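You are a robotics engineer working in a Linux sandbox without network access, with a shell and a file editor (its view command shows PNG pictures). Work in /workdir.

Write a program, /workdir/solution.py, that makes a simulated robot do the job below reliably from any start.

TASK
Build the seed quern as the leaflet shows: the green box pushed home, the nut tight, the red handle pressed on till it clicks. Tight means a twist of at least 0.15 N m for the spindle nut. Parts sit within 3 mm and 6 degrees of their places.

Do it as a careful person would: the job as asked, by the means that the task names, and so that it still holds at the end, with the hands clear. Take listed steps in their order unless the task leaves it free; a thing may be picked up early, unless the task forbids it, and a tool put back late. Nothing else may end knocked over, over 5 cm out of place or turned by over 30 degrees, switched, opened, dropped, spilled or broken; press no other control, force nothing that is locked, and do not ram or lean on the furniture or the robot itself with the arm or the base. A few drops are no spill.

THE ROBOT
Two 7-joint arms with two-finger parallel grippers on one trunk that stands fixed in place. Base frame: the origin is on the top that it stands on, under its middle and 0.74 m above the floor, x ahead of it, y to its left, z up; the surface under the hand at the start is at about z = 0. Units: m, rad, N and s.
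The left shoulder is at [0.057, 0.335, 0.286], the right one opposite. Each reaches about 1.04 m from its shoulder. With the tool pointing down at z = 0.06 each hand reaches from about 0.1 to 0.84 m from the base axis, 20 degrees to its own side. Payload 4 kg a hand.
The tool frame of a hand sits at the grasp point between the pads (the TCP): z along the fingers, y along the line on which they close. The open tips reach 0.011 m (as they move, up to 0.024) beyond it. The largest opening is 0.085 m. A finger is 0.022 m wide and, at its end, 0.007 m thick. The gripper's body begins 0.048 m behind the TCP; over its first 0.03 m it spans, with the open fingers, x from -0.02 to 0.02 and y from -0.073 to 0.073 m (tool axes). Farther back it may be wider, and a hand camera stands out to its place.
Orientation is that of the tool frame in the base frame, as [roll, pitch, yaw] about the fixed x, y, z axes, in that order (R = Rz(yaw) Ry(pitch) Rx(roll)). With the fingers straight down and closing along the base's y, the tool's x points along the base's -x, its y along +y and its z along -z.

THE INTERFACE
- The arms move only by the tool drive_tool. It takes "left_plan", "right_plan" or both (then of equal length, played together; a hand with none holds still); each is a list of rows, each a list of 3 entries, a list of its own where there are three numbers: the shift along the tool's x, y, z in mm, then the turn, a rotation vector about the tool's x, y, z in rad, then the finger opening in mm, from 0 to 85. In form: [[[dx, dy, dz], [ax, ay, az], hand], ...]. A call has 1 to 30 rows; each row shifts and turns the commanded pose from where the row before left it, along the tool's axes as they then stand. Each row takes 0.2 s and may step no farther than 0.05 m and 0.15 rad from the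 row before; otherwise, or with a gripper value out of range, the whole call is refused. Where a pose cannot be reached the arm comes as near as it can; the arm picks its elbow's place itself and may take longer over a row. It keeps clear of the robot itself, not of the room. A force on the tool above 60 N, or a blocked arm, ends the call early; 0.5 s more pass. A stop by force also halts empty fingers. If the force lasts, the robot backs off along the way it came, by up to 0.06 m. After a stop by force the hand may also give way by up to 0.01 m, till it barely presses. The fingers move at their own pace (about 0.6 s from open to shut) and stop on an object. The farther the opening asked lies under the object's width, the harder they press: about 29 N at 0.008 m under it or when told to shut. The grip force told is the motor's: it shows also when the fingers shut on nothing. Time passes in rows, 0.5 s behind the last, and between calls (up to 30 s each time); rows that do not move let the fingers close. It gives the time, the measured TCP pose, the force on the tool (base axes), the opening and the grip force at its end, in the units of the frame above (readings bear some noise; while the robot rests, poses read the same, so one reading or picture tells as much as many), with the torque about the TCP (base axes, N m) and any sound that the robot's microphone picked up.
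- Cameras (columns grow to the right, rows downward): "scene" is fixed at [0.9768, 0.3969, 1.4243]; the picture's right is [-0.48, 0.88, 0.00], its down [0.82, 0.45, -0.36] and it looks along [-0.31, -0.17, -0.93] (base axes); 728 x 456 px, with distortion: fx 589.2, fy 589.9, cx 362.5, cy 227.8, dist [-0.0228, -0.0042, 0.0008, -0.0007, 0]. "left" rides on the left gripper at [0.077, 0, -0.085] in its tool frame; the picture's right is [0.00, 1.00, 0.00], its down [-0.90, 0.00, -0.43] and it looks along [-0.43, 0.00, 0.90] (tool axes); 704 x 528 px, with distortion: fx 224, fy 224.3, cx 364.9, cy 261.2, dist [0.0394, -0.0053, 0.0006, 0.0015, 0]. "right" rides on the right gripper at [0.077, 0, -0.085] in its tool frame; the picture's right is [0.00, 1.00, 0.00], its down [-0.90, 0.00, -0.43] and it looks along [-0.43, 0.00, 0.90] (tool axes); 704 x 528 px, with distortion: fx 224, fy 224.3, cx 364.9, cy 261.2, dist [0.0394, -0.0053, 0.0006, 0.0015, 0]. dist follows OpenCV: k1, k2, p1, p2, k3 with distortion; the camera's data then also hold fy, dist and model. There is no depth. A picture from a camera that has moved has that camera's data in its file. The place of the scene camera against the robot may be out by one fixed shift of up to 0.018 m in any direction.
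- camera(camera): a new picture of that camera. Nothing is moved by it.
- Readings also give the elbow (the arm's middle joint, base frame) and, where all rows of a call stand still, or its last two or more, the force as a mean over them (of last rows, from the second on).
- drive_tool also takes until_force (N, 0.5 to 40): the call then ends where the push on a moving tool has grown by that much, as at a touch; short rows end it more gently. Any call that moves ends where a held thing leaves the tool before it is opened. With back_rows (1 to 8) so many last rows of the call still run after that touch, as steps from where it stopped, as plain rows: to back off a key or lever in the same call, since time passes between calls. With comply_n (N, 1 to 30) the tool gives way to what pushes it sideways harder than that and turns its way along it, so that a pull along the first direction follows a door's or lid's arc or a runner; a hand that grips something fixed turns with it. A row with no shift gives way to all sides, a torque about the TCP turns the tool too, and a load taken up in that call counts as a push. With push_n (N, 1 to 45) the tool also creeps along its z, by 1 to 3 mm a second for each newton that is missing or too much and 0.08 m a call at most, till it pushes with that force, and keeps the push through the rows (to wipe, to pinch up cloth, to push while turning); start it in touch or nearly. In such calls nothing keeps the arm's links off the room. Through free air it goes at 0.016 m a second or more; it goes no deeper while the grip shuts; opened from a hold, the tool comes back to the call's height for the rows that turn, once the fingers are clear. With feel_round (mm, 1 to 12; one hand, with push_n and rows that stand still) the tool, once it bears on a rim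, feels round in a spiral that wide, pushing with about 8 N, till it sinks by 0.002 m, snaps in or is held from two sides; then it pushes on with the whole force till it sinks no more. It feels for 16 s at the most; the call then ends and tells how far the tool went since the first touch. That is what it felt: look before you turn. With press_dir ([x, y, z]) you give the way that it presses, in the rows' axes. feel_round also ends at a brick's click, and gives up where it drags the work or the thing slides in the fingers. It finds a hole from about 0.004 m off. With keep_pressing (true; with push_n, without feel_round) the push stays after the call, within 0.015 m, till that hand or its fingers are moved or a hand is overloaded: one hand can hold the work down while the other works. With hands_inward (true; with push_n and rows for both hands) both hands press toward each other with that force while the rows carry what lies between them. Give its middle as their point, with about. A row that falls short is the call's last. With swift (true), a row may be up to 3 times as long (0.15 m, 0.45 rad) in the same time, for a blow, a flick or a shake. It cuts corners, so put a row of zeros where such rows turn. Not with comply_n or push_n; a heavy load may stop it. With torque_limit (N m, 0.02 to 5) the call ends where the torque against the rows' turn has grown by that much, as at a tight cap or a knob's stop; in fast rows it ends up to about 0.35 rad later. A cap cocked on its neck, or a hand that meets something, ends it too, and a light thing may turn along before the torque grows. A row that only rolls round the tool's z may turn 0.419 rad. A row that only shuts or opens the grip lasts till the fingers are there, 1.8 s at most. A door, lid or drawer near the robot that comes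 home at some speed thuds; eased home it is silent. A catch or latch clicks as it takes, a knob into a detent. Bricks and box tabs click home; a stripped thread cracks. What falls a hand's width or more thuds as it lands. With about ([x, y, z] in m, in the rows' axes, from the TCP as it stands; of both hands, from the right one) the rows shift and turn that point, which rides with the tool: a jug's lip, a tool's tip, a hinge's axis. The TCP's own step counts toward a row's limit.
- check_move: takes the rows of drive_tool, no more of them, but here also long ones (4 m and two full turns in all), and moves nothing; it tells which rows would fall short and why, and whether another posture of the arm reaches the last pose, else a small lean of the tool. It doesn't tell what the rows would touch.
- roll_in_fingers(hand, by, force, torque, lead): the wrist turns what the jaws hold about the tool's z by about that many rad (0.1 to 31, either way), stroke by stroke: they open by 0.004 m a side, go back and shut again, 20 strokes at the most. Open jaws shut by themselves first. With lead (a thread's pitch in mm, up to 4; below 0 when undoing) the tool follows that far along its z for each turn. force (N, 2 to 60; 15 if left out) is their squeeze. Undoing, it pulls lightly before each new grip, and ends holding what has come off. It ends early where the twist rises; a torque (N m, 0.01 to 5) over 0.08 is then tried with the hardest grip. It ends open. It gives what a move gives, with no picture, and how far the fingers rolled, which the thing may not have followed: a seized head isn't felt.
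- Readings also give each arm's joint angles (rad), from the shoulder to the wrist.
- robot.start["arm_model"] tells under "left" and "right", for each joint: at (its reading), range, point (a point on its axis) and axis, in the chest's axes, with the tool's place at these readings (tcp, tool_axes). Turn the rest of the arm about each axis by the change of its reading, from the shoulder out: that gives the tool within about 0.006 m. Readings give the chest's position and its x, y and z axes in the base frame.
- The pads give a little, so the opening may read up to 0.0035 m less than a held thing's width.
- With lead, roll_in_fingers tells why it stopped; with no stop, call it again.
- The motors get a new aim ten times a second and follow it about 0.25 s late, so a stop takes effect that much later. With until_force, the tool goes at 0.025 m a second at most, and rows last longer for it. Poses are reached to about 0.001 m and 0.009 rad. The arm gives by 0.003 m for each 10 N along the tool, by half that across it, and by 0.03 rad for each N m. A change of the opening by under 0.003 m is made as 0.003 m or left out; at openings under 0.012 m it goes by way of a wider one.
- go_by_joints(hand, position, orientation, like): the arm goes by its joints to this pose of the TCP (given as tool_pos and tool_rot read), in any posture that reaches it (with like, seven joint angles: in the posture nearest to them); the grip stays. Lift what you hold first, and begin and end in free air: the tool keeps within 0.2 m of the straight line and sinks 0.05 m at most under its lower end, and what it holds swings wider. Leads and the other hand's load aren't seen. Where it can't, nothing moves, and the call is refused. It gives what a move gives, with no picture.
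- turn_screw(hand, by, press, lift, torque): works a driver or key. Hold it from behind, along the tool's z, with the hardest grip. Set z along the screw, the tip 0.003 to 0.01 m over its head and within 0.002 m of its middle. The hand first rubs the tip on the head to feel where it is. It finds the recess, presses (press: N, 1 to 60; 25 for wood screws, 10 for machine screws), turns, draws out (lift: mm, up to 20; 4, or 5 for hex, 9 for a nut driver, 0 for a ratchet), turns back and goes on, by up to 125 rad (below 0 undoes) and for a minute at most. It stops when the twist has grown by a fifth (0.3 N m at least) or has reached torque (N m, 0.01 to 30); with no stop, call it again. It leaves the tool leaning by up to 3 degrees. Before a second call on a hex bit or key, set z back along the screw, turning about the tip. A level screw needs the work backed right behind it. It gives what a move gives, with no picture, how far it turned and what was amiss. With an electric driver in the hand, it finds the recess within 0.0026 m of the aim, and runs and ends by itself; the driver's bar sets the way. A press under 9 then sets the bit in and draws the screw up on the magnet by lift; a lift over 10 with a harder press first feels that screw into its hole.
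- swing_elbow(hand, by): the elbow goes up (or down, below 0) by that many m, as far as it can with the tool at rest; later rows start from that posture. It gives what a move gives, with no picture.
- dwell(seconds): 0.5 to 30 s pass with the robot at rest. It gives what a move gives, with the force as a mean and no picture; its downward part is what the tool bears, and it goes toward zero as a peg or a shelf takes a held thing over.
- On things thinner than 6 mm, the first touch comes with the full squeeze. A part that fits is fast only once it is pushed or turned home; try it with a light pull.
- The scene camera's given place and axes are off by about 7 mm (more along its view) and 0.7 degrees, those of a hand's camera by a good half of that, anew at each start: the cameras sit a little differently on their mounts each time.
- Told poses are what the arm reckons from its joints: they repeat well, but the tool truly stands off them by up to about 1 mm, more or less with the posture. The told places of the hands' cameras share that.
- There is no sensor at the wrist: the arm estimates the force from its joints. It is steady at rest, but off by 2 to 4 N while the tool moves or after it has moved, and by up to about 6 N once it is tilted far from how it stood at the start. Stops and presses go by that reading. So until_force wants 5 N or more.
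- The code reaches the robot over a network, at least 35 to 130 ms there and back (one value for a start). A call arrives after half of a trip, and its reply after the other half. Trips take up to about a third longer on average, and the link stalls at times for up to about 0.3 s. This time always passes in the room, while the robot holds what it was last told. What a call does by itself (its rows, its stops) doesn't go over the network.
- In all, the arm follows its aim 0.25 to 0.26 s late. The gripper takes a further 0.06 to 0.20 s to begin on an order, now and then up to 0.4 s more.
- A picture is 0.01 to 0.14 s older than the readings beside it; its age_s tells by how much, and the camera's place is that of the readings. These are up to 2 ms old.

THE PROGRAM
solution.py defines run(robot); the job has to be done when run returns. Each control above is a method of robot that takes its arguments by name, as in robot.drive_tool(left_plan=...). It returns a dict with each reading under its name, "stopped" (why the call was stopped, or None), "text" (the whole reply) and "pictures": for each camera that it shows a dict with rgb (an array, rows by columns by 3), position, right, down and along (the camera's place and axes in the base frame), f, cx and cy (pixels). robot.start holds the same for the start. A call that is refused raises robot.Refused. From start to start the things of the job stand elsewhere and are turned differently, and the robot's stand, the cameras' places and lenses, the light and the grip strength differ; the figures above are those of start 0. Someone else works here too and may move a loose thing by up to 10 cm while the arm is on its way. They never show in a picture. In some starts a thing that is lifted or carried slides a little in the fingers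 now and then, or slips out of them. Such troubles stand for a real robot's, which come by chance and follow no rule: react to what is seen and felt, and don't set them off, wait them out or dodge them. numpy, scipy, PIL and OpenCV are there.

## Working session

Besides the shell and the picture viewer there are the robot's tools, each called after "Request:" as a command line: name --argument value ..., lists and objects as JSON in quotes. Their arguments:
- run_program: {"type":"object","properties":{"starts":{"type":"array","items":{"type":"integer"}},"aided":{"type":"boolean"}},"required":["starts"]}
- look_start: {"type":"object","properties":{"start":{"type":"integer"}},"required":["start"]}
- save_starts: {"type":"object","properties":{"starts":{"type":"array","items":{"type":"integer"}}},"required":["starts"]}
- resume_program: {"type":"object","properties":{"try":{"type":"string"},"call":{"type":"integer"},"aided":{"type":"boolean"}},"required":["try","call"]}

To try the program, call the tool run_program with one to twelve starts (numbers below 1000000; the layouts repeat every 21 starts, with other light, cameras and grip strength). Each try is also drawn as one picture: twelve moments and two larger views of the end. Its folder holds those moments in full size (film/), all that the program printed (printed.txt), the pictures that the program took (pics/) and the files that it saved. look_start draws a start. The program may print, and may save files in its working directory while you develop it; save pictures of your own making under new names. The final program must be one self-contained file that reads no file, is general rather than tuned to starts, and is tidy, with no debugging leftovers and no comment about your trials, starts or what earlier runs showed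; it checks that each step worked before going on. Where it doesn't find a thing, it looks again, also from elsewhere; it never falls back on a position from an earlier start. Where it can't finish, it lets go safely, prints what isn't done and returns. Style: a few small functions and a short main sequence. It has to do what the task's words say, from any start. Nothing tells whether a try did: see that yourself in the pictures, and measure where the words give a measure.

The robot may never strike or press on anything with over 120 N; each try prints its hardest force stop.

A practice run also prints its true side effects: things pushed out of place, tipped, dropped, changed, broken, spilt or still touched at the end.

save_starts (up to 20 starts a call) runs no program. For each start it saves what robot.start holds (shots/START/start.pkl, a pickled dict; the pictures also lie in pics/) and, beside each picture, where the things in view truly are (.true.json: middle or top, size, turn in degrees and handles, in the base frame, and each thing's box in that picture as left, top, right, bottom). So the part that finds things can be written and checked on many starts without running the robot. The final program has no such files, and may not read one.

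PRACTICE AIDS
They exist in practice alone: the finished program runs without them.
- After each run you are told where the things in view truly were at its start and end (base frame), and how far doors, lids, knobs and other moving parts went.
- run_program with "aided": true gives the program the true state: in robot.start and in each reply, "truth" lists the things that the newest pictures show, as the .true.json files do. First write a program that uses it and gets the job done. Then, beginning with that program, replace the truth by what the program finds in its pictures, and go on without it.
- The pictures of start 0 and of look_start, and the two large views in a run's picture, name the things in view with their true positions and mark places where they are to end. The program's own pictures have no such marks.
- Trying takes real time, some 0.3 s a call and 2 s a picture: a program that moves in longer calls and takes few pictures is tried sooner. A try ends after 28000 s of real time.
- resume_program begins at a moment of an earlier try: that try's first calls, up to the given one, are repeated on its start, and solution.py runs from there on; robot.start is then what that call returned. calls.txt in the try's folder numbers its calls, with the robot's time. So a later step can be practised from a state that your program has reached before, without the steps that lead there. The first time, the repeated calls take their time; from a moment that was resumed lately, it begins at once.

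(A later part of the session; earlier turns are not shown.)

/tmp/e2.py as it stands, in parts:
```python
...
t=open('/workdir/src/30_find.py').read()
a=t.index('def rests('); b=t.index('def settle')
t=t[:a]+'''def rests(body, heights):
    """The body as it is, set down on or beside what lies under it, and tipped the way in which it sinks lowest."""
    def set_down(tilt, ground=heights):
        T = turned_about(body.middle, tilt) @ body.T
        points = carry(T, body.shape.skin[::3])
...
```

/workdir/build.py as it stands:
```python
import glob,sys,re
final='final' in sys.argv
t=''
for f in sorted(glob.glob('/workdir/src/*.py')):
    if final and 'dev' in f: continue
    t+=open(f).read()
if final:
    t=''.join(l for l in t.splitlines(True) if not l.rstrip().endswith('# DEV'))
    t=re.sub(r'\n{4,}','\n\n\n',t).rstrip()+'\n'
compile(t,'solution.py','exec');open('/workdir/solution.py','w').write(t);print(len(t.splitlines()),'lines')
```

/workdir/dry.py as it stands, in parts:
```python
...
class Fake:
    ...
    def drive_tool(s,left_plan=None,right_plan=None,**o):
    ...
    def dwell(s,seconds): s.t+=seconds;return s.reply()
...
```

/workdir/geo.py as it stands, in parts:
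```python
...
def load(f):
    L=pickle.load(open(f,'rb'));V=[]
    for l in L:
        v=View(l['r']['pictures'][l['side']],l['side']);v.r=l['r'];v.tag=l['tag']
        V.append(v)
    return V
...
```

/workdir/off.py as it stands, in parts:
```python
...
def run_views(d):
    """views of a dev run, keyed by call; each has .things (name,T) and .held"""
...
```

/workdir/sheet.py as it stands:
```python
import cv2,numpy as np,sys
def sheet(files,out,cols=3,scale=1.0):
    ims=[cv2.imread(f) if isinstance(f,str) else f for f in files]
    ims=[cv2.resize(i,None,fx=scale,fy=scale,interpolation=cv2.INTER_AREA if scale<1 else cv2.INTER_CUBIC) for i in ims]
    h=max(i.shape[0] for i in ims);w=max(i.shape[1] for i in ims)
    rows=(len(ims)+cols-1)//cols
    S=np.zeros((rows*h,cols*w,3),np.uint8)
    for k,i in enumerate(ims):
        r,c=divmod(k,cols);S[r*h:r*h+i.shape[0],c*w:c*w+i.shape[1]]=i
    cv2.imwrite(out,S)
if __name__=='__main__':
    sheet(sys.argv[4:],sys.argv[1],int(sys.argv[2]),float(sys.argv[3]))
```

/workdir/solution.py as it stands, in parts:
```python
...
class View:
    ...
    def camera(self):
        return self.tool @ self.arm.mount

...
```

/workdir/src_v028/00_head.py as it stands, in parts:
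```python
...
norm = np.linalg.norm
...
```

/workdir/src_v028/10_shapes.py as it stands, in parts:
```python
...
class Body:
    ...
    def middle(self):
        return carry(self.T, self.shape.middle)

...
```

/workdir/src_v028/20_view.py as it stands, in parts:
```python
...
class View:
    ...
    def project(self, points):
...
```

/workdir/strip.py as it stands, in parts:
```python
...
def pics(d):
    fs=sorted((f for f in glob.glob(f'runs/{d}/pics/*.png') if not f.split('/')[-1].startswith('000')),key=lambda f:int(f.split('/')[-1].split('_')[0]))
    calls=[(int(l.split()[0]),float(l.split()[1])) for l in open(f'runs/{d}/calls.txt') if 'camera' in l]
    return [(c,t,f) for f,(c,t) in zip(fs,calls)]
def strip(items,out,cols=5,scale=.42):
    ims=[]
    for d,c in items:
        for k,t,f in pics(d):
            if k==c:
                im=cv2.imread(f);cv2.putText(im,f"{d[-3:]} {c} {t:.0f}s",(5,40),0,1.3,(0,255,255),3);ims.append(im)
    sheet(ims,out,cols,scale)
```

```bash
cd /workdir && cat src/80_job.py src/90_dev.py; cat stress.py scene.py
```

```text
# ---------------------------------------------------------------- the steps of the leaflet

# The box's way in, as arguments of on_rails: one corner comes down between the rails first and is laid against its rail.
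ENTRY = [(-94, 8, 10, -2.5, 6), (-76, 8, 10, -2.5, 6), (-75.5, 1.5, 10, -2.5, 6), (-75, 1.5, 10, 2.2, 6),
         (-69, 1.5, 10, 1.6, 6), (-60, 1.5, 9, 0.6), (-20, 1.5, 4), (20, 1)]
HOME = 76
# Twists to ask for, roll by roll; the lesser ones are for fingers that slip before they reach the first.
TWISTS = [0.3] * 9 + [0.23] * 2 + [0.18] * 2


def all_round(T):
    return [T @ spin(angle) for angle in range(0, 360, 15)]


def clear_base(bench):
    """Takes parts that have fallen onto the base off it, and seeks what they hid; tells whether there were any."""
    space = [Body(OVER_BASE, bench.base.T)]
    fallen = [part for part in bench.those("loose") if part.name != "pillar" and clearance([part], space) < -1]
    for part in fallen:
        move_aside(bench, part)
        locate(bench)
    return bool(fallen)


def fit_pillar(bench):
    clear_base(bench)
    base, waiting = bench.base, [part for part in bench.those("loose") if part.name == "pillar"]
    if not waiting:
        raise Trouble("a pillar is not to be found")
    free = [corner for corner in CORNERS
            if all(norm(part.T[:3, 3] - carry(base.T, (*corner, 11))) > 10 for part in bench.those("built"))]
    pillar = min(waiting, key=lambda part: norm(part.middle - base.middle))
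    install(bench, pillar, lambda: [T for corner in free for T in all_round(base.T @ shift(*corner, 11))], 11)


def fit_deck(bench):
    """Small parts that the deck would put out of the hand's reach are moved away first."""
    def places():
        return [bench.base.T @ shift(z=72) @ spin(angle) for angle in (0, 180)]

    for part in bench.those("loose"):
        if part.name in ("handle", "nut") and clearance([part], bench.those("built")) < 25:
            move_aside(bench, part)
    if not is_at(bench, bench.named("deck"), places, 2.5):
        inspect(bench, "pillar")
        if clear_base(bench):
            inspect(bench, "pillar")
    install(bench, bench.named("deck"), places, 11)


def on_rails(base, nose, up=0, pitch=0, side=0, yaw=0):
    """The box's pose with its front lower edge at that y of the base, and that far above the base's top."""
    return base.T @ pose((side, nose, 22 + up), (0, 0, yaw)) @ pose(turn=(-pitch, 0, 0)) @ shift(y=-75)


def nose_of(base, box):
    """How far in the box's nose is; None unless it lies between the rails."""
    nose = carry(inv(base.T) @ box.T, (0, 75, 0))[1]
    off = inv(on_rails(base, nose)) @ box.T
    return nose if norm(off[:3, 3]) < 3 and norm(turn_of(off)) < 3 and nose > -20 else None


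def insert_box(bench, box):
    """Carries the box in under the deck, nose down, as far as the hand can go with it."""
    base = bench.base
    for part in bench.those("loose"):
        if part is not box and part.wire[:, 2].max() > base.T[2, 3] + 20 and clearance([part], [bench.runway()]) < 0:
            move_aside(bench, part)
    stations = lambda: [on_rails(base, *ENTRY[0])], lambda: [on_rails(base, *ENTRY[-1])]
    grasp = best_grasp(bench, bench.arms, box, functools.partial(price_of_bringing, bench, box, stations))
    if grasp:
        arm, over = grasp[0], on_rails(base, 110, 60) @ inv(box.T) @ grasp[1]
        back = 25 * base.T[:3, 1] - 60 * np.sign(over[:3, 0] @ base.T[:3, 1]) * base.T[:3, 1]
        sight_quern(bench, [bench.look_from(arm, pose(side * base.T[:3, 0] + back) @ over) for side in (-150, 150)])
    arm = fetch(bench, box, *stations)
    bench.travel(arm, on_rails(base, *ENTRY[0]) @ inv(arm.grip))
    sight_held(arm)
    way = [on_rails(base, *stage) @ inv(arm.grip) for stage in ENTRY]
    for number, T in enumerate(way):
        done = arm.feel(T, 12, 4)
        log("slid", done, (inv(T @ arm.grip @ shift(y=75)) @ box.T @ shift(y=75))[:3, 3].round(1), arm.reply[arm.side + "_ft_force"])  # DEV
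        if not done:
            for T in way[:number][::-1]:
                arm.move(T, 8)
            raise Trouble("the box does not go between its rails")
    arm.feel(on_rails(base, ENTRY[-1][0], -0.5) @ inv(arm.grip))
    leave(arm, 14, 60)


def sight_box(bench, arm, box):
    """Measures from beside the rails how far in the box's nose is."""
    base = bench.base
    yaw = min((bearing(side * base.T[:, 0]) for side in (-1, 1)), key=lambda yaw: abs(wrap(yaw - arm.easy_yaw(base.middle))))
    view = bench.look_from(arm, tool_at(carry(base.T, (0, -150, 70)), yaw))
    sight_quern(bench, [view])
    others = bench.things(box)
    seen = refine(box, [view], others, (1, 5, 1, 0, 0, 1), (8, 5, 3, 2, 1.5, 1.5), base.T[:3, :3])
    log("box", round(support([seen], [view], others), 2), (inv(on_rails(base, 0)) @ seen.T)[:3, 3].round(1), turn_of(inv(base.T) @ seen.T).round(1))  # DEV
    show([view], [seen], others)  # DEV
    if support([seen], [view], others) < 0.25 or nose_of(base, seen) is None:
        box.state = "lost"
        raise Trouble("the box does not lie between its rails")
    box.T = seen.T
    return nose_of(base, box)


def push_box(bench, arm, box, start):
    """Pushes the box home with the side of the shut fingers against its knob."""
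    base = bench.base

    def pushing(nose, yaw):
        knob = carry(on_rails(base, nose), (0, -91 - 11, 17))
        return arm.ease(tool_at(knob, yaw, max(nose - 20, 0) / 7 * base.T[:3, 0]) @ shift(z=-fingertip(0)))

    def cost(yaw):
        T = pushing(HOME + 2, yaw)
        return clearance([Body(gripper(0), T)], bench.things(box)) < 2, arm.strain(T)

    yaw = min((bearing(side * base.T[:, 1]) for side in (-1, 1)), key=cost)
    arm.opening = 0
    bench.travel(arm, arm.ease(shift(z=45) @ pushing(start - 10, yaw)))
    if not arm.feel(pushing(start - 10, yaw), 8, 5):
        raise Trouble("the fingers met something behind the box")
    if arm.feel(pushing(HOME - 6, yaw), 10, 4):
        arm.feel(pushing(HOME + 2, yaw), 6, 1)
    log("pushed", (inv(base.T) @ arm.tool)[:3, 3] - (inv(base.T) @ pushing(76, yaw))[:3, 3], arm.reply[arm.side + "_ft_force"])  # DEV
    reached = carry(inv(base.T) @ arm.tool, (0, 0, fingertip(0)))[1] + 91 + 11 + 75
    box.T = on_rails(base, np.clip(reached, start, HOME))
    arm.move(pushing(reached - 25, yaw), 15)


def slide_box(bench):
    box = bench.named("box")
    if nose_of(bench.base, box) is None:
        insert_box(bench, box)
    arm = bench.arm_for(carry(bench.base.T, (0, -130, 0)))
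    for _ in range(4):
        nose = sight_box(bench, arm, box)
        if nose > HOME - 1.8:
            box.state = "built"
            return
        box.state = "loose"
        push_box(bench, arm, box, nose)
    raise Trouble("the box does not go home")


def fit_bed_stone(bench):
    deck = bench.named("deck")
    install(bench, bench.named("bed stone"), lambda: all_round(deck.T @ shift(z=12)), 64)


def fit_runner(bench):
    base, bed = bench.base, bench.named("bed stone")
    install(bench, bench.named("runner"), lambda: [pose(carry(bed.T, (0, 0, 18)), turn_of(base.T))], 46)


def round_the_nut(arm, deck):
    """The tool pose from which the fingers reach the nut all the way down its thread."""
    p = carry(deck.T, (0, 0, 68 + fingertip(30)))
    return tool_at(p, arm.easy_yaw(p) + 90)


def start_nut(bench, nut, deck):
    """Presses the nut lightly onto the thread; gives the arm that holds it there."""
    def places():
        return all_round(deck.T @ shift(z=73))

    if is_at(bench, nut, lambda: [deck.T @ shift(z=z) for z in range(65, 77, 2)], 5):
        arm = bench.arm_for(nut.middle)
        arm.opening = 46
        bench.travel(arm, shift(z=35) @ round_the_nut(arm, deck))
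        arm.feel(round_the_nut(arm, deck))
        arm.hold(nut, 30)
        arm.feel(shift(z=-1.5) @ arm.aim, 6, 1)
        return arm
    arm = fetch(bench, nut, places)
    place = hover(bench, arm, places, 4)
    if askew(arm.grip):
        raise Trouble("the nut has tipped in the fingers")
    place = place @ spin(split_tool(round_the_nut(arm, deck))[1] - arm.yaw)
    arm.move(shift(z=12) @ place @ inv(arm.grip))
    lower(arm, shift(z=-1) @ place, 5, 6)
    return arm


def screw_nut(bench):
    deck, nut = bench.named("deck"), bench.named("nut")
    arm = start_nut(bench, nut, deck)
    for number, twist in enumerate(TWISTS):
        tight = arm.roll(350 if number else 175, twist)
        log("rolled", (inv(round_the_nut(arm, deck)) @ arm.tool)[:3, 3].round(1), arm.reply["stopped"], arm.reply.get("fingers rolled"), round(arm.gap, 1))  # DEV
        if tight or arm.gap < 33:
            break
        arm.opening = 46
        arm.move(round_the_nut(arm, deck))
    leave(arm, 16)
    if not tight:
        raise Trouble("the nut does not get tight")
    confirm(bench, arm, nut, deck.T @ shift(z=65))


def fit_hopper(bench):
    runner = bench.named("runner")
    install(bench, bench.named("hopper"), lambda: all_round(runner.T @ shift(z=20)), 28)


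def clicked(bench):
    return any(sound in arm.sounds for arm in bench.arms for sound in ("snap", "click"))


def press_handle(bench):
    runner, handle = bench.named("runner"), bench.named("handle")

    def places():
        return all_round(runner.T @ PIN)

    if is_at(bench, handle, places, 6):
        arm, place = bench.arm_for(handle.middle), handle.T
        arm.opening = 0
        bench.travel(arm, tool_at(carry(place, (0, 0, 125)), arm.easy_yaw(handle.middle)))
    else:
        for arm in bench.arms:
            arm.sounds = ""
        arm, place = set_on(bench, handle, places, 46, within=7)
        arm.fingers(0)
    top = tool_at(carry(place, (0, 0, 68 + fingertip(0))), arm.yaw)
    arm.move(shift(z=7) @ top, 8)
    for force in (12, 20, 28, 36, 45):
        if not clicked(bench):
            arm.press(force)
            log("pressed", force, (arm.tool[:3, 3] - top[:3, 3]).round(1), arm.reply[arm.side + "_ft_force"], arm.reply["stopped"], arm.sounds)  # DEV
    arm.move(shift(z=22) @ top, 8)
    arm.fingers(60)
    if not clicked(bench):
        raise Trouble("the handle does not click")
    confirm(bench, arm, handle, place)


def turn_runner(bench):
    """Turns the runner by its handle, if that does not stand where the leaflet shows it."""
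    runner, handle = bench.named("runner"), bench.named("handle")
    for _ in range(3):
        arm, axle = bench.arm_for(handle.middle), runner.T[:3, 3]
        off = wrap(bearing(bench.base.T[:, 0]) - bearing(handle.middle - axle))
        log("runner off", round(off, 1))  # DEV
        if abs(off) < 2.5:
            return
        grasp = tool_at(carry(handle.T, (0, 0, 55 + fingertip(18))), arm.easy_yaw(axle) - off / 2)
        turns = [turned_about(axle, angle * UP) for angle in np.linspace(0, off, int(abs(off) / 3) + 3)]
        arm.opening = 46
        bench.travel(arm, shift(z=30) @ grasp)
        if not arm.feel(grasp):
            raise Trouble("the fingers met something on their way to the handle")
        arm.fingers(8)
        arm.follow([turn @ grasp for turn in turns], until_force=10)
        arm.fingers(46)
        arm.move(shift(z=30) @ arm.aim, 10)
        runner.T = turns[-1] @ runner.T
        confirm(bench, arm, handle, turns[-1] @ handle.T)


STEPS = {"pillar": fit_pillar, "deck": fit_deck, "box": slide_box, "bed stone": fit_bed_stone, "runner": fit_runner,
         "nut": screw_nut, "hopper": fit_hopper, "handle": press_handle}


# ---------------------------------------------------------------- the job

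ATTEMPTS = 12


def build(bench, offset):
    """Takes stock, does the steps that are still to be done, and makes sure that nothing has shifted."""
    for arm in bench.arms:
        arm.reset()
    (take_stock if bench.board else survey)(bench, offset)
    for arm in bench.arms:
        if arm.held:
            put_aside(bench, arm)
    while bench.to_do():
        log("STEP", bench.to_do()[0])  # DEV
        STEPS[bench.to_do()[0]](bench)
    turn_runner(bench)
    inspect(bench, "hopper")
    slide_box(bench)


def withdraw(bench):
    """Sets down what is held, draws the hands out of whatever they were doing and takes them to their rest poses."""
    for arm in sorted(bench.arms, key=lambda arm: bool(arm.held)):
        with contextlib.suppress(Trouble, arm.robot.Refused):
            if arm.held:
                put_aside(bench, arm)
        with contextlib.suppress(Trouble, arm.robot.Refused):
            if not arm.held and norm(arm.tool[:3, 3] - arm.rest[:3, 3]) > 20:
                arm.move(arm.ease(arm.aim @ shift(z=-50)), 15)
            bench.travel(arm, arm.rest, alone=False)


def run(robot):
    robot = dev_start(robot)  # DEV
    bench = Bench(robot)
    DEV["bench"] = bench  # DEV
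    for attempt in range(ATTEMPTS):
        try:
            build(bench, OFFSETS[attempt % len(OFFSETS)])
            break
        except (Trouble, robot.Refused) as trouble:
            print("Trouble:", trouble)
            log("TROUBLE", trouble)  # DEV
            withdraw(bench)
    withdraw(bench)
    print("Not done: " + ", ".join(bench.to_do()) if bench.to_do() else "The quern is built.")
import pickle, time, os, traceback
DEV = dict(t=0, calls=0, ims=[], views=[], lines=[], live=False)
def fmt(b):
    if isinstance(b, Body):
        if b.name == "tool":
            p, yaw, lean = split_tool(b.T); return f"<tool {p.round().tolist()} yaw {yaw:.0f} lean {norm(lean):.0f}>"
        return f"<{b.name} {b.T[:3, 3].round(1).tolist()} yaw {bearing(b.T[:, 0]):.1f} tilt {angle_between(b.T[:3, 2], UP):.1f}>"
    if isinstance(b, np.ndarray): return str([float(x) for x in b.round(2).ravel()]).replace(", ", ",")
    return str(b).replace("np.float64", "").replace("np.float32", "")
def log(*a):
    line = f"{DEV['t']:.0f}/{DEV['calls']} " + " ".join(map(fmt, a)).replace("\n", " ")
    DEV["lines"].append(line)
    if DEV["live"]:
        with open("log.txt", "a") as f: f.write(line + "\n")
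    else: print(line)
def note_view(view):
    view.call = DEV["calls"]; b = DEV.get("bench"); a = view.arm
    DEV["views"].append(dict(call=view.call, side=a.side, tool=view.tool, gap=a.gap, mount=a.mount.copy(), held=(a.held.name, a.grip.copy()) if a.held else None,
                             things=[(t.name, t.T.copy()) for t in b.things()] if b else []))
def show(views, bodies, others):
    if DEV["live"]:
        for v in views:
            im = sketch(v, bodies, others, 320); cv2.putText(im, f"{v.call} {bodies[-1].name}", (2, 12), 0, .45, (0, 255, 255)); cv2.imwrite(f"show/{len(DEV['ims']):03d}_{v.call}.jpg", im); DEV["ims"].append(0)
def brief(text, kw):
    side = kw.get("hand") or ("left" if "left_plan" in kw else "right" if "right_plan" in kw else "")
    if not side: return ""
    other = "right_" if side == "left" else "left_"
    return " | ".join(l.replace(side + "_", "").replace(", ", ",") for l in text.splitlines() if not l.startswith((other, "chest")) and "joints allow" not in l)
class Spy:
    def __init__(s, r): s.r = r; s.start = r.start; s.Refused = r.Refused
    def __getattr__(s, k):
        f = getattr(s.r, k)
        def g(**kw):
            DEV["calls"] += 1; out = f(**kw); DEV["t"] = out.get("t", DEV["t"])
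            with open("replies.txt", "a") as fh: fh.write(f"{DEV['calls']} {k} { {a: (len(b) if 'plan' in a else b) for a, b in kw.items()} } {brief(out['text'], kw)}\n")
            if "truth" in out: DEV.setdefault("truth", []).append((DEV["calls"], out["truth"]))
            odd = {a: b for a, b in out.items() if k != "camera" and a not in s.start and a != "truth" and "mean force" not in a and "joints allow" not in a and not a.startswith(("stopped in row", "fingers rolled", "strokes"))}
            if odd: log("ODD", odd)
            return out
        return g
def dev_start(robot):
    DEV["live"] = True; os.makedirs("show", exist_ok=True); DEV["t0"] = time.time(); return Spy(robot)
def dev_end():
    log("END real", round(time.time() - DEV["t0"]), "cpu", round(time.process_time()), traceback.format_exc()[-600:] if "NoneType: None" not in traceback.format_exc() else "")
    pickle.dump(dict(views=DEV["views"], truth=DEV.get("truth"), searches=DEV.get("searches")), open("views.pkl", "wb"))
    print(*[l[:90] for l in DEV["lines"] if "TROUBLE" in l or "SLID" in l][:8], sep="\n")
def note_search(bench, views):
    DEV.setdefault("searches", []).append(dict(calls=[v.call for v in views], board=bench.board.T.copy(), things=[(t.name, t.T.copy()) for t in bench.things()],
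                                              lost=[(t.name, None if t.T is None else t.T.copy()) for t in bench.those("lost")]))
_run = run
def run(robot):
    try: _run(robot)
    finally: dev_end()
# appends a practice-only hook to the DEV build: lets held parts fall at random rows.  python3 stress.py mean_rows drops_per_part [names]
import sys,os
os.system('python3 build.py')
mean,most,names=int(sys.argv[1]),int(sys.argv[2]),sys.argv[3:]
open('solution.py','a').write(f'''
_follow = Arm.follow
def follow(self, poses, **options):
    rng = DEV.setdefault("rng", np.random.default_rng(int(abs(self.robot.start["left_tool_pos"][0]) * 1e4) + {mean}))
    drops = DEV.setdefault("drops", [])
    if self.held and len(poses) > 7 and not options and drops.count(self.held.name) < {most} and self.held.name in ({names!r} or [self.held.name]) \\
            and not any(a.held is self.held for a in DEV["bench"].arms if a is not self) and abs(self.grip[2, 2]) > (self.held.name not in ("pillar", "handle")) * 0.7:
        k = rng.geometric(1 / {mean})
        if k < len(poses) - 2:
            first = max(k - 20, 0)
            if first and not _follow(self, poses[:first]): return False
            rows = []
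            for n, T in enumerate(poses[first:k + 2], first):
                step, self.aim = inv(self.aim) @ T, T
                rows.append([step[:3, 3].tolist(), np.radians(turn_of(step)).tolist(), float(self.opening if n < k else min(self.width + 10, 85))])
            part = self.held; self.forget("lost"); drops.append(part.name)
            self.opening = min(self.width + 10, 85)
            self.read(self.robot.drive_tool(**{{self.side + "_plan": rows}})); self.aim = self.tool.copy(); part.T = self.tool @ self.grip
            raise Trouble(f"DROP {{part.name}} at {{carry(inv(DEV['bench'].base.T), part.middle).round().tolist()}}")
    return _follow(self, poses, **options)
Arm.follow = follow
ATTEMPTS = 30
def _run(robot):
    robot = dev_start(robot); bench = DEV["bench"] = Bench(robot); seen = []
    for attempt in range(ATTEMPTS):
        try:
            build(bench, OFFSETS[attempt % len(OFFSETS)]); break
        except (Trouble, robot.Refused) as trouble:
            log("TROUBLE", trouble); seen.append(str(trouble)); withdraw(bench)
            if "DROP" not in seen[-1] and seen[-3:].count(seen[-1]) > (0 if "to be found" in seen[-1] else 2): break
    withdraw(bench)
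    DEV["lines"] = []
    print("; ".join(s.split(" at [")[0].replace("DROP ", "-") for s in seen), "=>", bench.to_do()[:1] or "built")
''')
# rebuilds the bench of a dev run at a call (offline planning)
from off import *
import off
def bench_at(d,call=None):
    P=pickle.load(open(f'/workdir/runs/{d}/views.pkl','rb'));R=P['views'];r=[x for x in R if call is None or x['call']<=call][-1]
    b=Bench.__new__(Bench);b.arms=[]
    for s in('left','right'):
        a=Arm.__new__(Arm);a.side=s;a.sign=1 if s=='left' else -1;a.shoulder=np.array([58.,335*a.sign,286]);a.rest=tool_at((450,380*a.sign,290),180)
        a.opening=a.gap=85;a.held=None;a.tool=a.aim=a.rest.copy();a.yaw=180*a.sign;a.mount=[x['mount'] for x in R if x['side']==s][-1];b.arms.append(a)
    b.parts=[Part(n) for n in ORDER];b.base=b.parts[0];b.fixed=[]
    for k,T in r['things']:
        if k=='rack': b.board=Body(SHAPES['board'],T,'board');b.fixed.append(Body(Shape(*SHAPES['board'].pieces[1:]),T,k))
        elif k=='fence': b.fixed.append(Body(FENCE,T,k))
        elif k=='leaflet': b.fixed.append(Body(SHAPES[k],T,k))
        else:
            p=[p for p in b.parts if p.name==k and p.T is None][0];p.T=T;p.state='loose'
    for p in b.those('loose'):
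        if p is b.base or (np.abs(carry(inv(b.base.T),p.middle)[:2])<(80,65)).all() and p.T[2,2]>.99 : p.state='built'
    b.ground=[TABLE,Body(Shape(SHAPES['board'].pieces[0]),b.board.T)]
    return b
```

```bash
cd /workdir && cat off.py strip.py mktest.py; cat > hist.py <<'E'
import pickle,sys,numpy as np
d,name=sys.argv[1],sys.argv[2]
P=pickle.load(open(f'/workdir/runs/{d}/views.pkl','rb'));last=None
for c,T in P['truth']:
    now=[(np.round(np.array(t['centre'])*1000).astype(int).tolist(),round(t.get('yaw',0)),round(t.get('tilt',0))) for t in T if name in t['name']]
    if now and (last is None or len(now)!=len(last) or any(np.abs(np.subtract(a[0],b[0])).max()>int(sys.argv[3] if len(sys.argv)>3 else 3) or abs(a[2]-b[2])>8 for a,b in zip(now,last))): print(c,now); last=now
E
python3 hist.py 031_start17 nut 2; grep -n "TROUBLE" runs/031_start17/log.txt | cut -c1-120
```

```text
# offline helpers: load the src modules and recorded surveys
import glob,pickle,types,sys,time
from sheet import sheet
for f in sorted(glob.glob('/workdir/src/*.py')): exec(compile(open(f).read(),f,'exec'),globals())
def survey(n): return pickle.load(open(glob.glob(f'/workdir/runs/00[789]_start{n}/survey.pkl')[0],'rb'))
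NAMES={'quern base':'base','pillar':'pillar','meal scoop box':'box','quern deck':'deck','bed stone':'bed stone','runner stone':'runner','hopper':'hopper','spindle nut':'nut','turning handle':'handle'}
NOM=pose((77,0,-85));NOM[:3,:3]=np.array([(0,1,0),(-.9028,0,-.43),(-.43,0,.9028)]).T
def views_of(D,mode='tool'):
    arms={s:types.SimpleNamespace(side=s,mount=NOM.copy(),gap=85,tool=None) for s in('left','right')};V=[]
    for l in D['log']:
        a=arms[l['side']];a.tool=l['tool'].copy();C=camera_pose(l['pic'])@inv(NOM)
        if mode=='cam': a.tool=C
        if mode=='mix': a.tool[:3,:3]=C[:3,:3]
        v=View(l['pic'],a);v.tag=l['tag'];v.ok=norm((inv(l['goal'])@l['tool'])[:3,3])<5 and norm(turn_of(inv(l['goal'])@l['tool']))<3;V.append(v)
    return arms,V
def ref_views(n):
    R=pickle.load(open('/workdir/ref.pkl','rb'))[n];D=survey(n);arms,V=views_of(D)
    for s in R['mounts']: arms[s].mount=R['mounts'][s]
    return [v for v in V if v.ok and v.arm.side in R['mounts']],[Body(SHAPES[k],T,k) for k,T in R['parts']],D
import json
def run_views(d):
    """views of a dev run, keyed by call; each has .things (name,T) and .held"""
    P=pickle.load(open(f'/workdir/runs/{d}/views.pkl','rb'));out={}
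    fs=sorted((f for f in glob.glob(f'/workdir/runs/{d}/pics/*.png') if not f.split('/')[-1].startswith('000')),key=lambda f:int(f.split('/')[-1].split('_')[0]))
    assert len(fs)==len(P['views']),(len(fs),len(P['views']))
    class L(dict):
        def __missing__(s,c):
            r,f=out[c];pic=json.load(open(f[:-4]+'.json'));pic['rgb']=cv2.imread(f)[...,::-1]
            v=View(pic,types.SimpleNamespace(side=r['side'],tool=r['tool'],gap=r['gap'],mount=r['mount']));v.call=c;v.file=f
            v.things=[Body(SHAPES.get(k) or (k=='fence' and FENCE) or Shape(*SHAPES['board'].pieces[1:]),T,k) for k,T in r['things']]
            v.held=r['held'] and Body(SHAPES[r['held'][0]],r['tool']@r['held'][1],r['held'][0]);s[c]=v;return v
    for r,f in zip(P['views'],fs): out[r['call']]=r,f
    l=L();l.calls=list(out);return l
def thing(v,name): return [t for t in v.things if t.name==name][0]
import glob,sys,cv2
from sheet import sheet
def pics(d):
    fs=sorted((f for f in glob.glob(f'runs/{d}/pics/*.png') if not f.split('/')[-1].startswith('000')),key=lambda f:int(f.split('/')[-1].split('_')[0]))
    calls=[(int(l.split()[0]),float(l.split()[1])) for l in open(f'runs/{d}/calls.txt') if 'camera' in l]
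    return [(c,t,f) for f,(c,t) in zip(fs,calls)]
def strip(items,out,cols=5,scale=.42):
    ims=[]
    for d,c in items:
        for k,t,f in pics(d):
            if k==c:
                im=cv2.imread(f);cv2.putText(im,f"{d[-3:]} {c} {t:.0f}s",(5,40),0,1.3,(0,255,255),3);ims.append(im)
    sheet(ims,out,cols,scale)
import pickle, sys, os
d,call,code=sys.argv[1],int(sys.argv[2]),sys.argv[3]
os.system('python3 build.py')
P=pickle.load(open(f'/workdir/runs/{d}/views.pkl','rb'))['views']
r=[x for x in P if x['call']==call][0]
M=[[x['mount'] for x in P if x['side']==s][-1].tolist() for s in('left','right')]
src=open('/workdir/solution.py').read()
src+=f'''
THINGS={[(k,T.tolist()) for k,T in r['things']]!r}
def run(robot):
    pic=robot.camera(camera="left")["pictures"]["left"]
    robot.start["pictures"]={{"left":pic,"right":pic}}
    robot=dev_start(robot); bench=Bench(robot); DEV["bench"]=bench
    for arm,M in zip(bench.arms,{M!r}): arm.mount=np.array(M)
    for k,T in THINGS:
        free=[p for p in bench.parts if p.name==k and p.T is None]
        if free: free[0].T=np.array(T); free[0].state="built"
    try:
        {code}
    except Trouble as t: print(t)
    finally: print(*DEV["lines"],sep="\\n")
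'''
open('/workdir/solution.py','w').write(src)
1 [([672, -69, 16], -173, 0)]
386 [([673, -70, 35], -172, 0)]
388 [([652, -39, 16], 41, 180)]
431 [([653, -39, 36], 42, 180)]
433 [([652, -41, 16], 47, 180)]
476 [([651, -41, 36], 47, 180)]
478 [([473, 56, 194], 50, 180)]
480 [([514, 19, 194], 50, 180)]
481 [([514, 19, 172], 50, 180)]
484 [([513, 19, 167], 145, 180)]
485 [([514, 19, 158], 145, 180)]
486 [([513, 19, 152], -29, 180)]
135:418/213 TROUBLE DROP bed stone at [-36.0, -43.0, 205.0]
163:545/278 TROUBLE DROP runner at [-208.0, 36.0, 87.0]
177:647/323 TROUBLE DROP runner at [-178.0, 24.0, 108.0]
206:777/388 TROUBLE DROP nut at [64.0, 69.0, 147.0]
217:869/433 TROUBLE DROP nut at [57.0, 140.0, 99.0]
247:1326/513 TROUBLE the nut does not get tight
267:1742/572 TROUBLE the nut does not get tight
286:2164/632 TROUBLE the nut does not get tight
```

```bash
cd /workdir && grep -h "slipped out" runs/0{1,2,3}*/log.txt | awk '{print $4,$5}' | sort | uniq -c; grep -l "slipped out" runs/0*/log.txt | wc -l; ls -d runs/0*/log.txt | wc -l; grep -c "slipped out" runs/028*/printed.txt
```

```text
      4 bed stone
      2 box slipped
      4 deck slipped
      3 handle slipped
      1 hopper slipped
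      6 pillar slipped
      4 runner slipped
13
92
runs/028_start112/printed.txt:0
runs/028_start113/printed.txt:0
runs/028_start114/printed.txt:1
runs/028_start115/printed.txt:0
runs/028_start116/printed.txt:3
runs/028_start117/printed.txt:0
runs/028_start118/printed.txt:0
runs/028_start119/printed.txt:1
runs/028_start120/printed.txt:2
runs/028_start121/printed.txt:0
runs/028_start122/printed.txt:0
runs/028_start123/printed.txt:0
```

```bash
cd /workdir && for s in 116 119 120; do echo == $s; cat runs/028_start$s/printed.txt | cut -c1-150; done; ls runs/028_start119; grep -n -i "roll_in\|go_by" runs/028_start119/calls.txt | head -30; grep -h "slipped out" runs/0{1,2,3}*/log.txt -H | cut -c1-100
```

```text
== 116
Trouble: the deck slipped out of the fingers
Trouble: the nut slipped out of the fingers
Trouble: the nut slipped out of the fingers
The quern is built.
== 119
Trouble: the nut slipped out of the fingers
The quern is built.
== 120
Trouble: the nut cannot be grasped
Trouble: the nut slipped out of the fingers
Trouble: the nut slipped out of the fingers
The quern is built.
calls.txt
film
film.png
pics
printed.txt
solution.py
1:1 7.8 s go_by_joints
2:2 15.4 s go_by_joints
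228:228 420.7 s go_by_joints
229:229 422.4 s go_by_joints
277:277 527.2 s roll_in_fingers
279:279 554.8 s roll_in_fingers
281:281 582.4 s roll_in_fingers
283:283 609.9 s roll_in_fingers
285:285 637.5 s roll_in_fingers
287:287 665.7 s roll_in_fingers
289:289 689.4 s roll_in_fingers
runs/017_start3/log.txt:146/53 TROUBLE the pillar slipped out of the fingers
runs/017_start3/log.txt:411/207 TROUBLE the deck slipped out of the fingers
runs/018_start47/log.txt:835/373 TROUBLE the handle slipped out of the fingers
runs/018_start56/log.txt:296/144 TROUBLE the box slipped out of the fingers
runs/018_start56/log.txt:424/193 TROUBLE the box slipped out of the fingers
runs/018_start56/log.txt:614/273 TROUBLE the bed stone slipped out of the fingers
runs/018_start58/log.txt:263/125 TROUBLE the deck slipped out of the fingers
runs/018_start58/log.txt:380/170 TROUBLE the deck slipped out of the fingers
runs/018_start58/log.txt:652/298 TROUBLE the bed stone slipped out of the fingers
runs/018_start58/log.txt:1024/419 TROUBLE the hopper slipped out of the fingers
runs/019_start75/log.txt:532/250 TROUBLE the bed stone slipped out of the fingers
runs/019_start75/log.txt:663/315 TROUBLE the runner slipped out of the fingers
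runs/020_start70/log.txt:572/301 TROUBLE the runner slipped out of the fingers
runs/020_start77/log.txt:187/85 TROUBLE the pillar slipped out of the fingers
runs/020_start80/log.txt:411/206 TROUBLE the bed stone slipped out of the fingers
runs/020_start80/log.txt:831/351 TROUBLE the handle slipped out of the fingers
runs/020_start80/log.txt:950/404 TROUBLE the handle slipped out of the fingers
runs/030_start116/log.txt:775/335 TROUBLE the pillar slipped out of the fingers
runs/030_start116/log.txt:889/391 TROUBLE the pillar slipped out of the fingers
runs/030_start116/log.txt:991/435 TROUBLE the pillar slipped out of the fingers
runs/030_start3/log.txt:257/96 TROUBLE the pillar slipped out of the fingers
runs/030_start7/log.txt:1120/541 TROUBLE the runner slipped out of the fingers
runs/030_start8/log.txt:1904/901 TROUBLE the runner slipped out of the fingers
runs/031_start14/log.txt:276/133 TROUBLE the deck slipped out of the fingers
```

```bash
cd /workdir && sed -n 212,232p runs/028_start119/calls.txt | cut -c1-160; echo; grep -n "go_by" runs/028_start120/calls.txt runs/028_start116/calls.txt; python3 - <<'E'
from strip import *
P=pics('028_start119');print([c for c,t,f in P if 200<c<260])
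strip([('028_start119',c) for c,t,f in P if 215<c<228],'v/a.png',3,.6)
E
```

```text
212 395.6 s drive_tool
213 396.6 s drive_tool
214 398.1 s drive_tool
215 398.2 s camera
216 401.1 s drive_tool
217 401.1 s camera
218 404.9 s drive_tool
219 404.9 s camera
220 408.5 s drive_tool
221 408.6 s camera
222 410.2 s drive_tool
223 411.4 s drive_tool
224 412.7 s drive_tool
225 413.1 s drive_tool
226 416.6 s drive_tool
227 417.8 s drive_tool
228 420.7 s go_by_joints
229 422.4 s go_by_joints
230 425.7 s drive_tool
231 425.8 s camera
232 429.1 s drive_tool

runs/028_start120/calls.txt:1:1 7.7 s go_by_joints
runs/028_start120/calls.txt:2:2 15.3 s go_by_joints
runs/028_start120/calls.txt:217:217 420.0 s go_by_joints
runs/028_start120/calls.txt:218:218 421.2 s go_by_joints
runs/028_start120/calls.txt:251:251 487.2 s go_by_joints
runs/028_start120/calls.txt:252:252 488.0 s go_by_joints
runs/028_start120/calls.txt:295:295 572.8 s go_by_joints
runs/028_start120/calls.txt:296:296 574.2 s go_by_joints
runs/028_start116/calls.txt:1:1 7.8 s go_by_joints
runs/028_start116/calls.txt:2:2 15.4 s go_by_joints
runs/028_start116/calls.txt:143:143 282.9 s go_by_joints
runs/028_start116/calls.txt:144:144 284.5 s go_by_joints
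runs/028_start116/calls.txt:288:288 572.6 s go_by_joints
runs/028_start116/calls.txt:289:289 573.5 s go_by_joints
runs/028_start116/calls.txt:332:332 657.5 s go_by_joints
runs/028_start116/calls.txt:333:333 659.1 s go_by_joints
[201, 205, 207, 210, 215, 217, 219, 221, 231, 233, 235, 238, 241, 243, 245, 247, 250, 252, 254, 256, 258]
```

View /workdir/v/a.png

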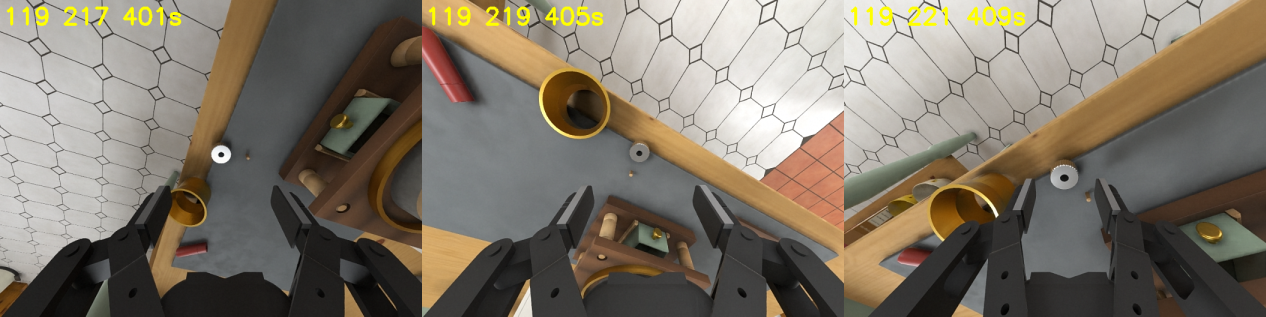

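```bash
cd /workdir && cp runs/028_start119/solution.py v/s119.py && python3 - <<'E'
open('/workdir/solution.py','w').write('''
import numpy as np
def run(robot):
    r=robot.start
    print(r["text"])
    for k in ("left","right"): robot.camera(camera=k)
    r=robot.dwell(seconds=0.5)
    print([t for t in r.get("truth",[]) if "nut" in t["name"]])
''')
E
ls runs/028_start119/pics | sed -n 1,5p; cat runs/028_start119/calls.txt | head -3
```

```text
000_left.json
000_left.png
000_right.json
000_right.png
000_scene.json
1 7.8 s go_by_joints
2 15.4 s go_by_joints
3 18.8 s drive_tool
```

Request:
resume_program --try "028_start119" --call 223 --aided true

```text
start 119: the program ran to its end; ended at 413 s after 3 calls; force stops 0; side effects: sq nut is still touched; picture: runs/032_start119/film.png
truly, at the start (base frame, m): quern base middle [0.486, 0.047, 0.026], turned 90.0 degrees; pillar middle [0.547, -0.172, 0.045], turned -67.0 degrees; pillar middle [0.381, -0.088, 0.045], turned 8.0 degrees; pillar middle [0.44, -0.147, 0.045], turned 137.0 degrees; pillar middle [0.657, -0.249, 0.045], turned -176.0 degrees; meal scoop box middle [0.45, 0.207, 0.026], turned 90.0 degrees; quern deck middle [0.491, -0.293, 0.047], turned 7.0 degrees; bed stone middle [0.404, 0.391, 0.036], turned -133.0 degrees; runner stone middle [0.567, 0.327, 0.027], turned 90.0 degrees; hopper middle [0.69, 0.228, 0.028], turned -25.0 degrees; spindle nut middle [0.671, 0.139, 0.016], turned 108.0 degrees; turning handle middle [0.652, 0.37, 0.018], turned 64.0 degrees; seed quern parts board middle [0.506, 0.047, 0.011], turned 90.0 degrees; seed quern leaflet middle [0.181, -0.02, 0.133], turned 93.0 degrees
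truly, at the end (base frame, m): quern base middle [0.486, 0.048, 0.026], turned 90.0 degrees; pillar middle [0.545, -0.027, 0.056], turned -56.0 degrees; pillar middle [0.426, -0.027, 0.056], turned 9.0 degrees; pillar middle [0.425, 0.123, 0.056], turned 167.0 degrees; pillar middle [0.545, 0.124, 0.056], turned -130.0 degrees; meal scoop box middle [0.493, 0.047, 0.048], turned 90.0 degrees; quern deck middle [0.485, 0.048, 0.119], turned 90.0 degrees; bed stone middle [0.485, 0.048, 0.119], turned -178.0 degrees; runner stone middle [0.486, 0.048, 0.129], turned 92.0 degrees; hopper middle [0.69, 0.228, 0.028], turned -25.0 degrees; spindle nut middle [0.671, 0.139, 0.016], turned 107.0 degrees; turning handle middle [0.651, 0.372, 0.018], turned 125.0 degrees; seed quern parts board middle [0.506, 0.047, 0.011], turned 90.0 degrees
t: 411.4
left_tool_pos: [0.6713, 0.1391, 0.0365]
left_tool_rot: [3.142, 0.002, -0.539]
left_ft_force: [-0.1, 0.1, -0.2]
left_mean force: [-0.12, 0.12, -0.26]
left_moment: [0.1, 0.07, 0.12]
left_finger_gap: 0.0292
left_grasp_force: 26.2
left_joint angles: [0.033, 1.157, -0.709, 1.004, 0.696, 1.192, -0.126]
left_elbow: [0.444, 0.324, 0.4591]
right_tool_pos: [0.45, -0.379, 0.2907]
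right_tool_rot: [3.138, -0.003, 0.002]
right_ft_force: [1.4, -1.2, -0.9]
right_mean force: [1.41, -1.27, -0.9]
right_moment: [0.0, 0.1, 0.02]
right_finger_gap: 0.0265
right_grasp_force: 0.0
right_joint angles: [-0.405, 0.244, -0.353, 1.649, 0.091, 1.26, 0.037]
right_elbow: [0.1491, -0.374, 0.695]
left joints allow a turn about the tool's z of: [3.316, -3.665]
chest position: [0.0001, 0.0001, 0.2858]
chest axes: [[1.0, 0.0, 0.0], [0.0, 1.0, 0.0], [0.0, 0.0, 1.0]]
[{'name': 'spindle nut', 'centre': [0.671, 0.139, 0.016], 'size': [0.03, 0.03, 0.013], 'yaw': 107.0, 'tilt': 0, 'foot_top_z': [0.009, 0.022]}]
```

Request:
resume_program --try "028_start119" --call 224 --aided true

```text
start 119: the program ran to its end; ended at 414 s after 3 calls; force stops 0; side effects: sq nut is still touched; picture: runs/033_start119/film.png
truly, at the start (base frame, m): quern base middle [0.486, 0.047, 0.026], turned 90.0 degrees; pillar middle [0.547, -0.172, 0.045], turned -67.0 degrees; pillar middle [0.381, -0.088, 0.045], turned 8.0 degrees; pillar middle [0.44, -0.147, 0.045], turned 137.0 degrees; pillar middle [0.657, -0.249, 0.045], turned -176.0 degrees; meal scoop box middle [0.45, 0.207, 0.026], turned 90.0 degrees; quern deck middle [0.491, -0.293, 0.047], turned 7.0 degrees; bed stone middle [0.404, 0.391, 0.036], turned -133.0 degrees; runner stone middle [0.567, 0.327, 0.027], turned 90.0 degrees; hopper middle [0.69, 0.228, 0.028], turned -25.0 degrees; spindle nut middle [0.671, 0.139, 0.016], turned 108.0 degrees; turning handle middle [0.652, 0.37, 0.018], turned 64.0 degrees; seed quern parts board middle [0.506, 0.047, 0.011], turned 90.0 degrees; seed quern leaflet middle [0.181, -0.02, 0.133], turned 93.0 degrees
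truly, at the end (base frame, m): quern base middle [0.486, 0.048, 0.026], turned 90.0 degrees; pillar middle [0.545, -0.027, 0.056], turned -56.0 degrees; pillar middle [0.426, -0.027, 0.056], turned 9.0 degrees; pillar middle [0.425, 0.123, 0.056], turned 167.0 degrees; pillar middle [0.545, 0.124, 0.056], turned -130.0 degrees; meal scoop box middle [0.493, 0.047, 0.048], turned 90.0 degrees; quern deck middle [0.485, 0.048, 0.119], turned 90.0 degrees; bed stone middle [0.485, 0.048, 0.119], turned -178.0 degrees; runner stone middle [0.486, 0.048, 0.129], turned 92.0 degrees; hopper middle [0.69, 0.228, 0.028], turned -25.0 degrees; spindle nut middle [0.671, 0.139, 0.036], turned 107.0 degrees; turning handle middle [0.651, 0.372, 0.018], turned 125.0 degrees; seed quern parts board middle [0.506, 0.047, 0.011], turned 90.0 degrees
t: 412.7
left_tool_pos: [0.6718, 0.1394, 0.0573]
left_tool_rot: [3.142, 0.0, -0.539]
left_ft_force: [-0.7, -1.7, -1.7]
left_moment: [0.45, -0.07, 0.07]
left_finger_gap: 0.0292
left_grasp_force: 26.2
left_joint angles: [0.033, 1.131, -0.716, 0.988, 0.681, 1.229, -0.113]
left_elbow: [0.4391, 0.3239, 0.4691]
right_tool_pos: [0.45, -0.3792, 0.2908]
right_tool_rot: [3.138, -0.004, 0.002]
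right_ft_force: [1.4, -1.3, -1.0]
right_moment: [0.01, 0.11, 0.03]
right_finger_gap: 0.0265
right_grasp_force: 0.0
right_joint angles: [-0.405, 0.244, -0.353, 1.649, 0.091, 1.26, 0.037]
right_elbow: [0.1492, -0.3738, 0.6948]
left joints allow a turn about the tool's z of: [3.316, -3.665]
chest position: [0.0001, 0.0001, 0.2858]
chest axes: [[1.0, 0.0, 0.0], [0.0, 1.0, 0.0], [0.0, 0.0, 1.0]]
[{'name': 'spindle nut', 'centre': [0.671, 0.139, 0.036], 'size': [0.03, 0.03, 0.013], 'yaw': 107.0, 'tilt': 0, 'foot_top_z': [0.029, 0.043]}]
```

```bash
cd /workdir && grep -n "def take(" -A32 v/s119.py | tail -18; sed -n 220,230p runs/028_start119/calls.txt; cat runs/033_start119/calls.txt | tail -8; ls runs/028_start119/pics | sed -n 150,175p
```

```text
1241-    arm.hold(part, width)
1242-    if part.name == "box":
1243-        draw_out(bench, arm)
1244-    arm.move(shift(z=20) @ arm.tool, 10)
1245-    sight_held(arm)
1246-    if not arm.grip_seen:
1247-        arm.feel(shift(z=-20) @ arm.aim)
1248-        leave(arm)
1249-        part.state = "lost"
1250-        raise Trouble(f"the {part.name} did not sit in the fingers as planned")
1251-
1252-
1253-def draw_out(bench, arm):
1254-    """Draws the held box out from under the deck, if any of it is there."""
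1255-    x, y, z = carry(inv(bench.base.T), arm.held.wire).T
1256-    under = (np.abs(x) < 95) & (np.abs(y) < 85) & (z > 20) & (z < 72)
1257-    if under.any():
1258-        arm.move(shift(z=2) @ pose(-(y[under].max() + 88) * bench.base.T[:3, 1]) @ arm.tool, 8)
220 408.5 s drive_tool
221 408.6 s camera
222 410.2 s drive_tool
223 411.4 s drive_tool
224 412.7 s drive_tool
225 413.1 s drive_tool
226 416.6 s drive_tool
227 417.8 s drive_tool
228 420.7 s go_by_joints
229 422.4 s go_by_joints
230 425.7 s drive_tool
220 408.5 s drive_tool
221 408.6 s camera
222 410.2 s drive_tool
223 411.4 s drive_tool
224 412.7 s drive_tool
225 412.8 s camera
226 412.8 s camera
227 413.9 s dwell
239_left.png
242_left.json
242_left.png
248_left.json
248_left.png
250_left.json
250_left.png
252_left.json
252_left.png
254_left.json
254_left.png
265_left.json
265_left.png
267_left.json
267_left.png
269_left.json
269_left.png
272_left.json
272_left.png
276_right.json
276_right.png
278_right.json
278_right.png
280_right.json
280_right.png
282_right.json
```

```bash
cd /workdir && cat > solution.py <<'E'
def run(robot):
    r=robot.start
    print({k:v for k,v in r.items() if k not in ("text","pictures","arm_model","truth") and not k.startswith("right")})
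    r=robot.drive_tool(left_plan=[[[0,0,-12.5],[0,0,0],20]]*4+[[[0,0,0],[0,0,0],20]])
    print(r["stopped"], r["t"], r["left_finger_gap"], r["left_tool_pos"])
    r=robot.camera(camera="left")
    print([t for t in r.get("truth",[]) if "nut" in t["name"]])
E
python3 - <<'E'
from strip import *
strip([('028_start119',c) for c in (231,233,235,238,247,250)],'v/a.png',3,.6)
E
```

```text
(no output)
```

Request:
resume_program --try "028_start119" --call 224 --aided true

```text
start 119: the program ran to its end; ended at 414 s after 2 calls; force stops 0; side effects: sq nut is still touched; picture: runs/034_start119/film.png
truly, at the start (base frame, m): quern base middle [0.486, 0.047, 0.026], turned 90.0 degrees; pillar middle [0.547, -0.172, 0.045], turned -67.0 degrees; pillar middle [0.381, -0.088, 0.045], turned 8.0 degrees; pillar middle [0.44, -0.147, 0.045], turned 137.0 degrees; pillar middle [0.657, -0.249, 0.045], turned -176.0 degrees; meal scoop box middle [0.45, 0.207, 0.026], turned 90.0 degrees; quern deck middle [0.491, -0.293, 0.047], turned 7.0 degrees; bed stone middle [0.404, 0.391, 0.036], turned -133.0 degrees; runner stone middle [0.567, 0.327, 0.027], turned 90.0 degrees; hopper middle [0.69, 0.228, 0.028], turned -25.0 degrees; spindle nut middle [0.671, 0.139, 0.016], turned 108.0 degrees; turning handle middle [0.652, 0.37, 0.018], turned 64.0 degrees; seed quern parts board middle [0.506, 0.047, 0.011], turned 90.0 degrees; seed quern leaflet middle [0.181, -0.02, 0.133], turned 93.0 degrees
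truly, at the end (base frame, m): quern base middle [0.486, 0.048, 0.026], turned 90.0 degrees; pillar middle [0.545, -0.027, 0.056], turned -56.0 degrees; pillar middle [0.426, -0.027, 0.056], turned 9.0 degrees; pillar middle [0.425, 0.123, 0.056], turned 167.0 degrees; pillar middle [0.545, 0.124, 0.056], turned -130.0 degrees; meal scoop box middle [0.493, 0.047, 0.048], turned 90.0 degrees; quern deck middle [0.485, 0.048, 0.119], turned 90.0 degrees; bed stone middle [0.485, 0.048, 0.119], turned -178.0 degrees; runner stone middle [0.486, 0.048, 0.129], turned 92.0 degrees; hopper middle [0.69, 0.228, 0.028], turned -25.0 degrees; spindle nut middle [0.672, 0.139, 0.086], turned 107.0 degrees; turning handle middle [0.651, 0.372, 0.018], turned 125.0 degrees; seed quern parts board middle [0.506, 0.047, 0.011], turned 90.0 degrees
{'stopped': None, 't': 412.7, 'left_tool_pos': [0.6718, 0.1394, 0.0573], 'left_tool_rot': [3.142, 0.0, -0.539], 'left_ft_force': [-0.7, -1.7, -1.7], 'left_moment': [0.45, -0.07, 0.07], 'left_finger_gap': 0.0292, 'left_grasp_force': 26.2, 'left_joint angles': [0.033, 1.131, -0.716, 0.988, 0.681, 1.229, -0.113], 'left_elbow': [0.4391, 0.3239, 0.4691], "left joints allow a turn about the tool's z of": [3.316, -3.665], 'chest position': [0.0001, 0.0001, 0.2858], 'chest axes': [[1.0, 0.0, 0.0], [0.0, 1.0, 0.0], [0.0, 0.0, 1.0]]}
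None 414.3 0.0292 [0.6717, 0.1397, 0.1067]
[{'name': 'spindle nut', 'centre': [0.672, 0.139, 0.086], 'size': [0.03, 0.03, 0.013], 'yaw': 107.0, 'tilt': 0, 'foot_top_z': [0.079, 0.092]}]
```

```bash
cd /workdir
python3 - <<'E'
from off import *
V=run_views('031_start17');ims=[]
for c in [c for c in V.calls if 378<=c<=386 or 424<=c<=431 or 469<=c<=476]:
    v=V[c];n=v.held or [t for t in v.things if t.name=='nut'][0]
    u=v.project(n.middle[None])[0].round().astype(int);r=int(22*224/norm(v.eye-n.middle)*1.3)
    im=cv2.imread(v.file)[max(u[1]-r,0):u[1]+r,max(u[0]-r,0):u[0]+r]
    if im.size: 
        im=cv2.resize(im,(300,300),interpolation=cv2.INTER_CUBIC);cv2.putText(im,str(c),(3,20),0,.7,(0,255,255),2);ims.append(im)
sheet(ims,'v/a.png',4,1)
E
```

```text
(no output)
```

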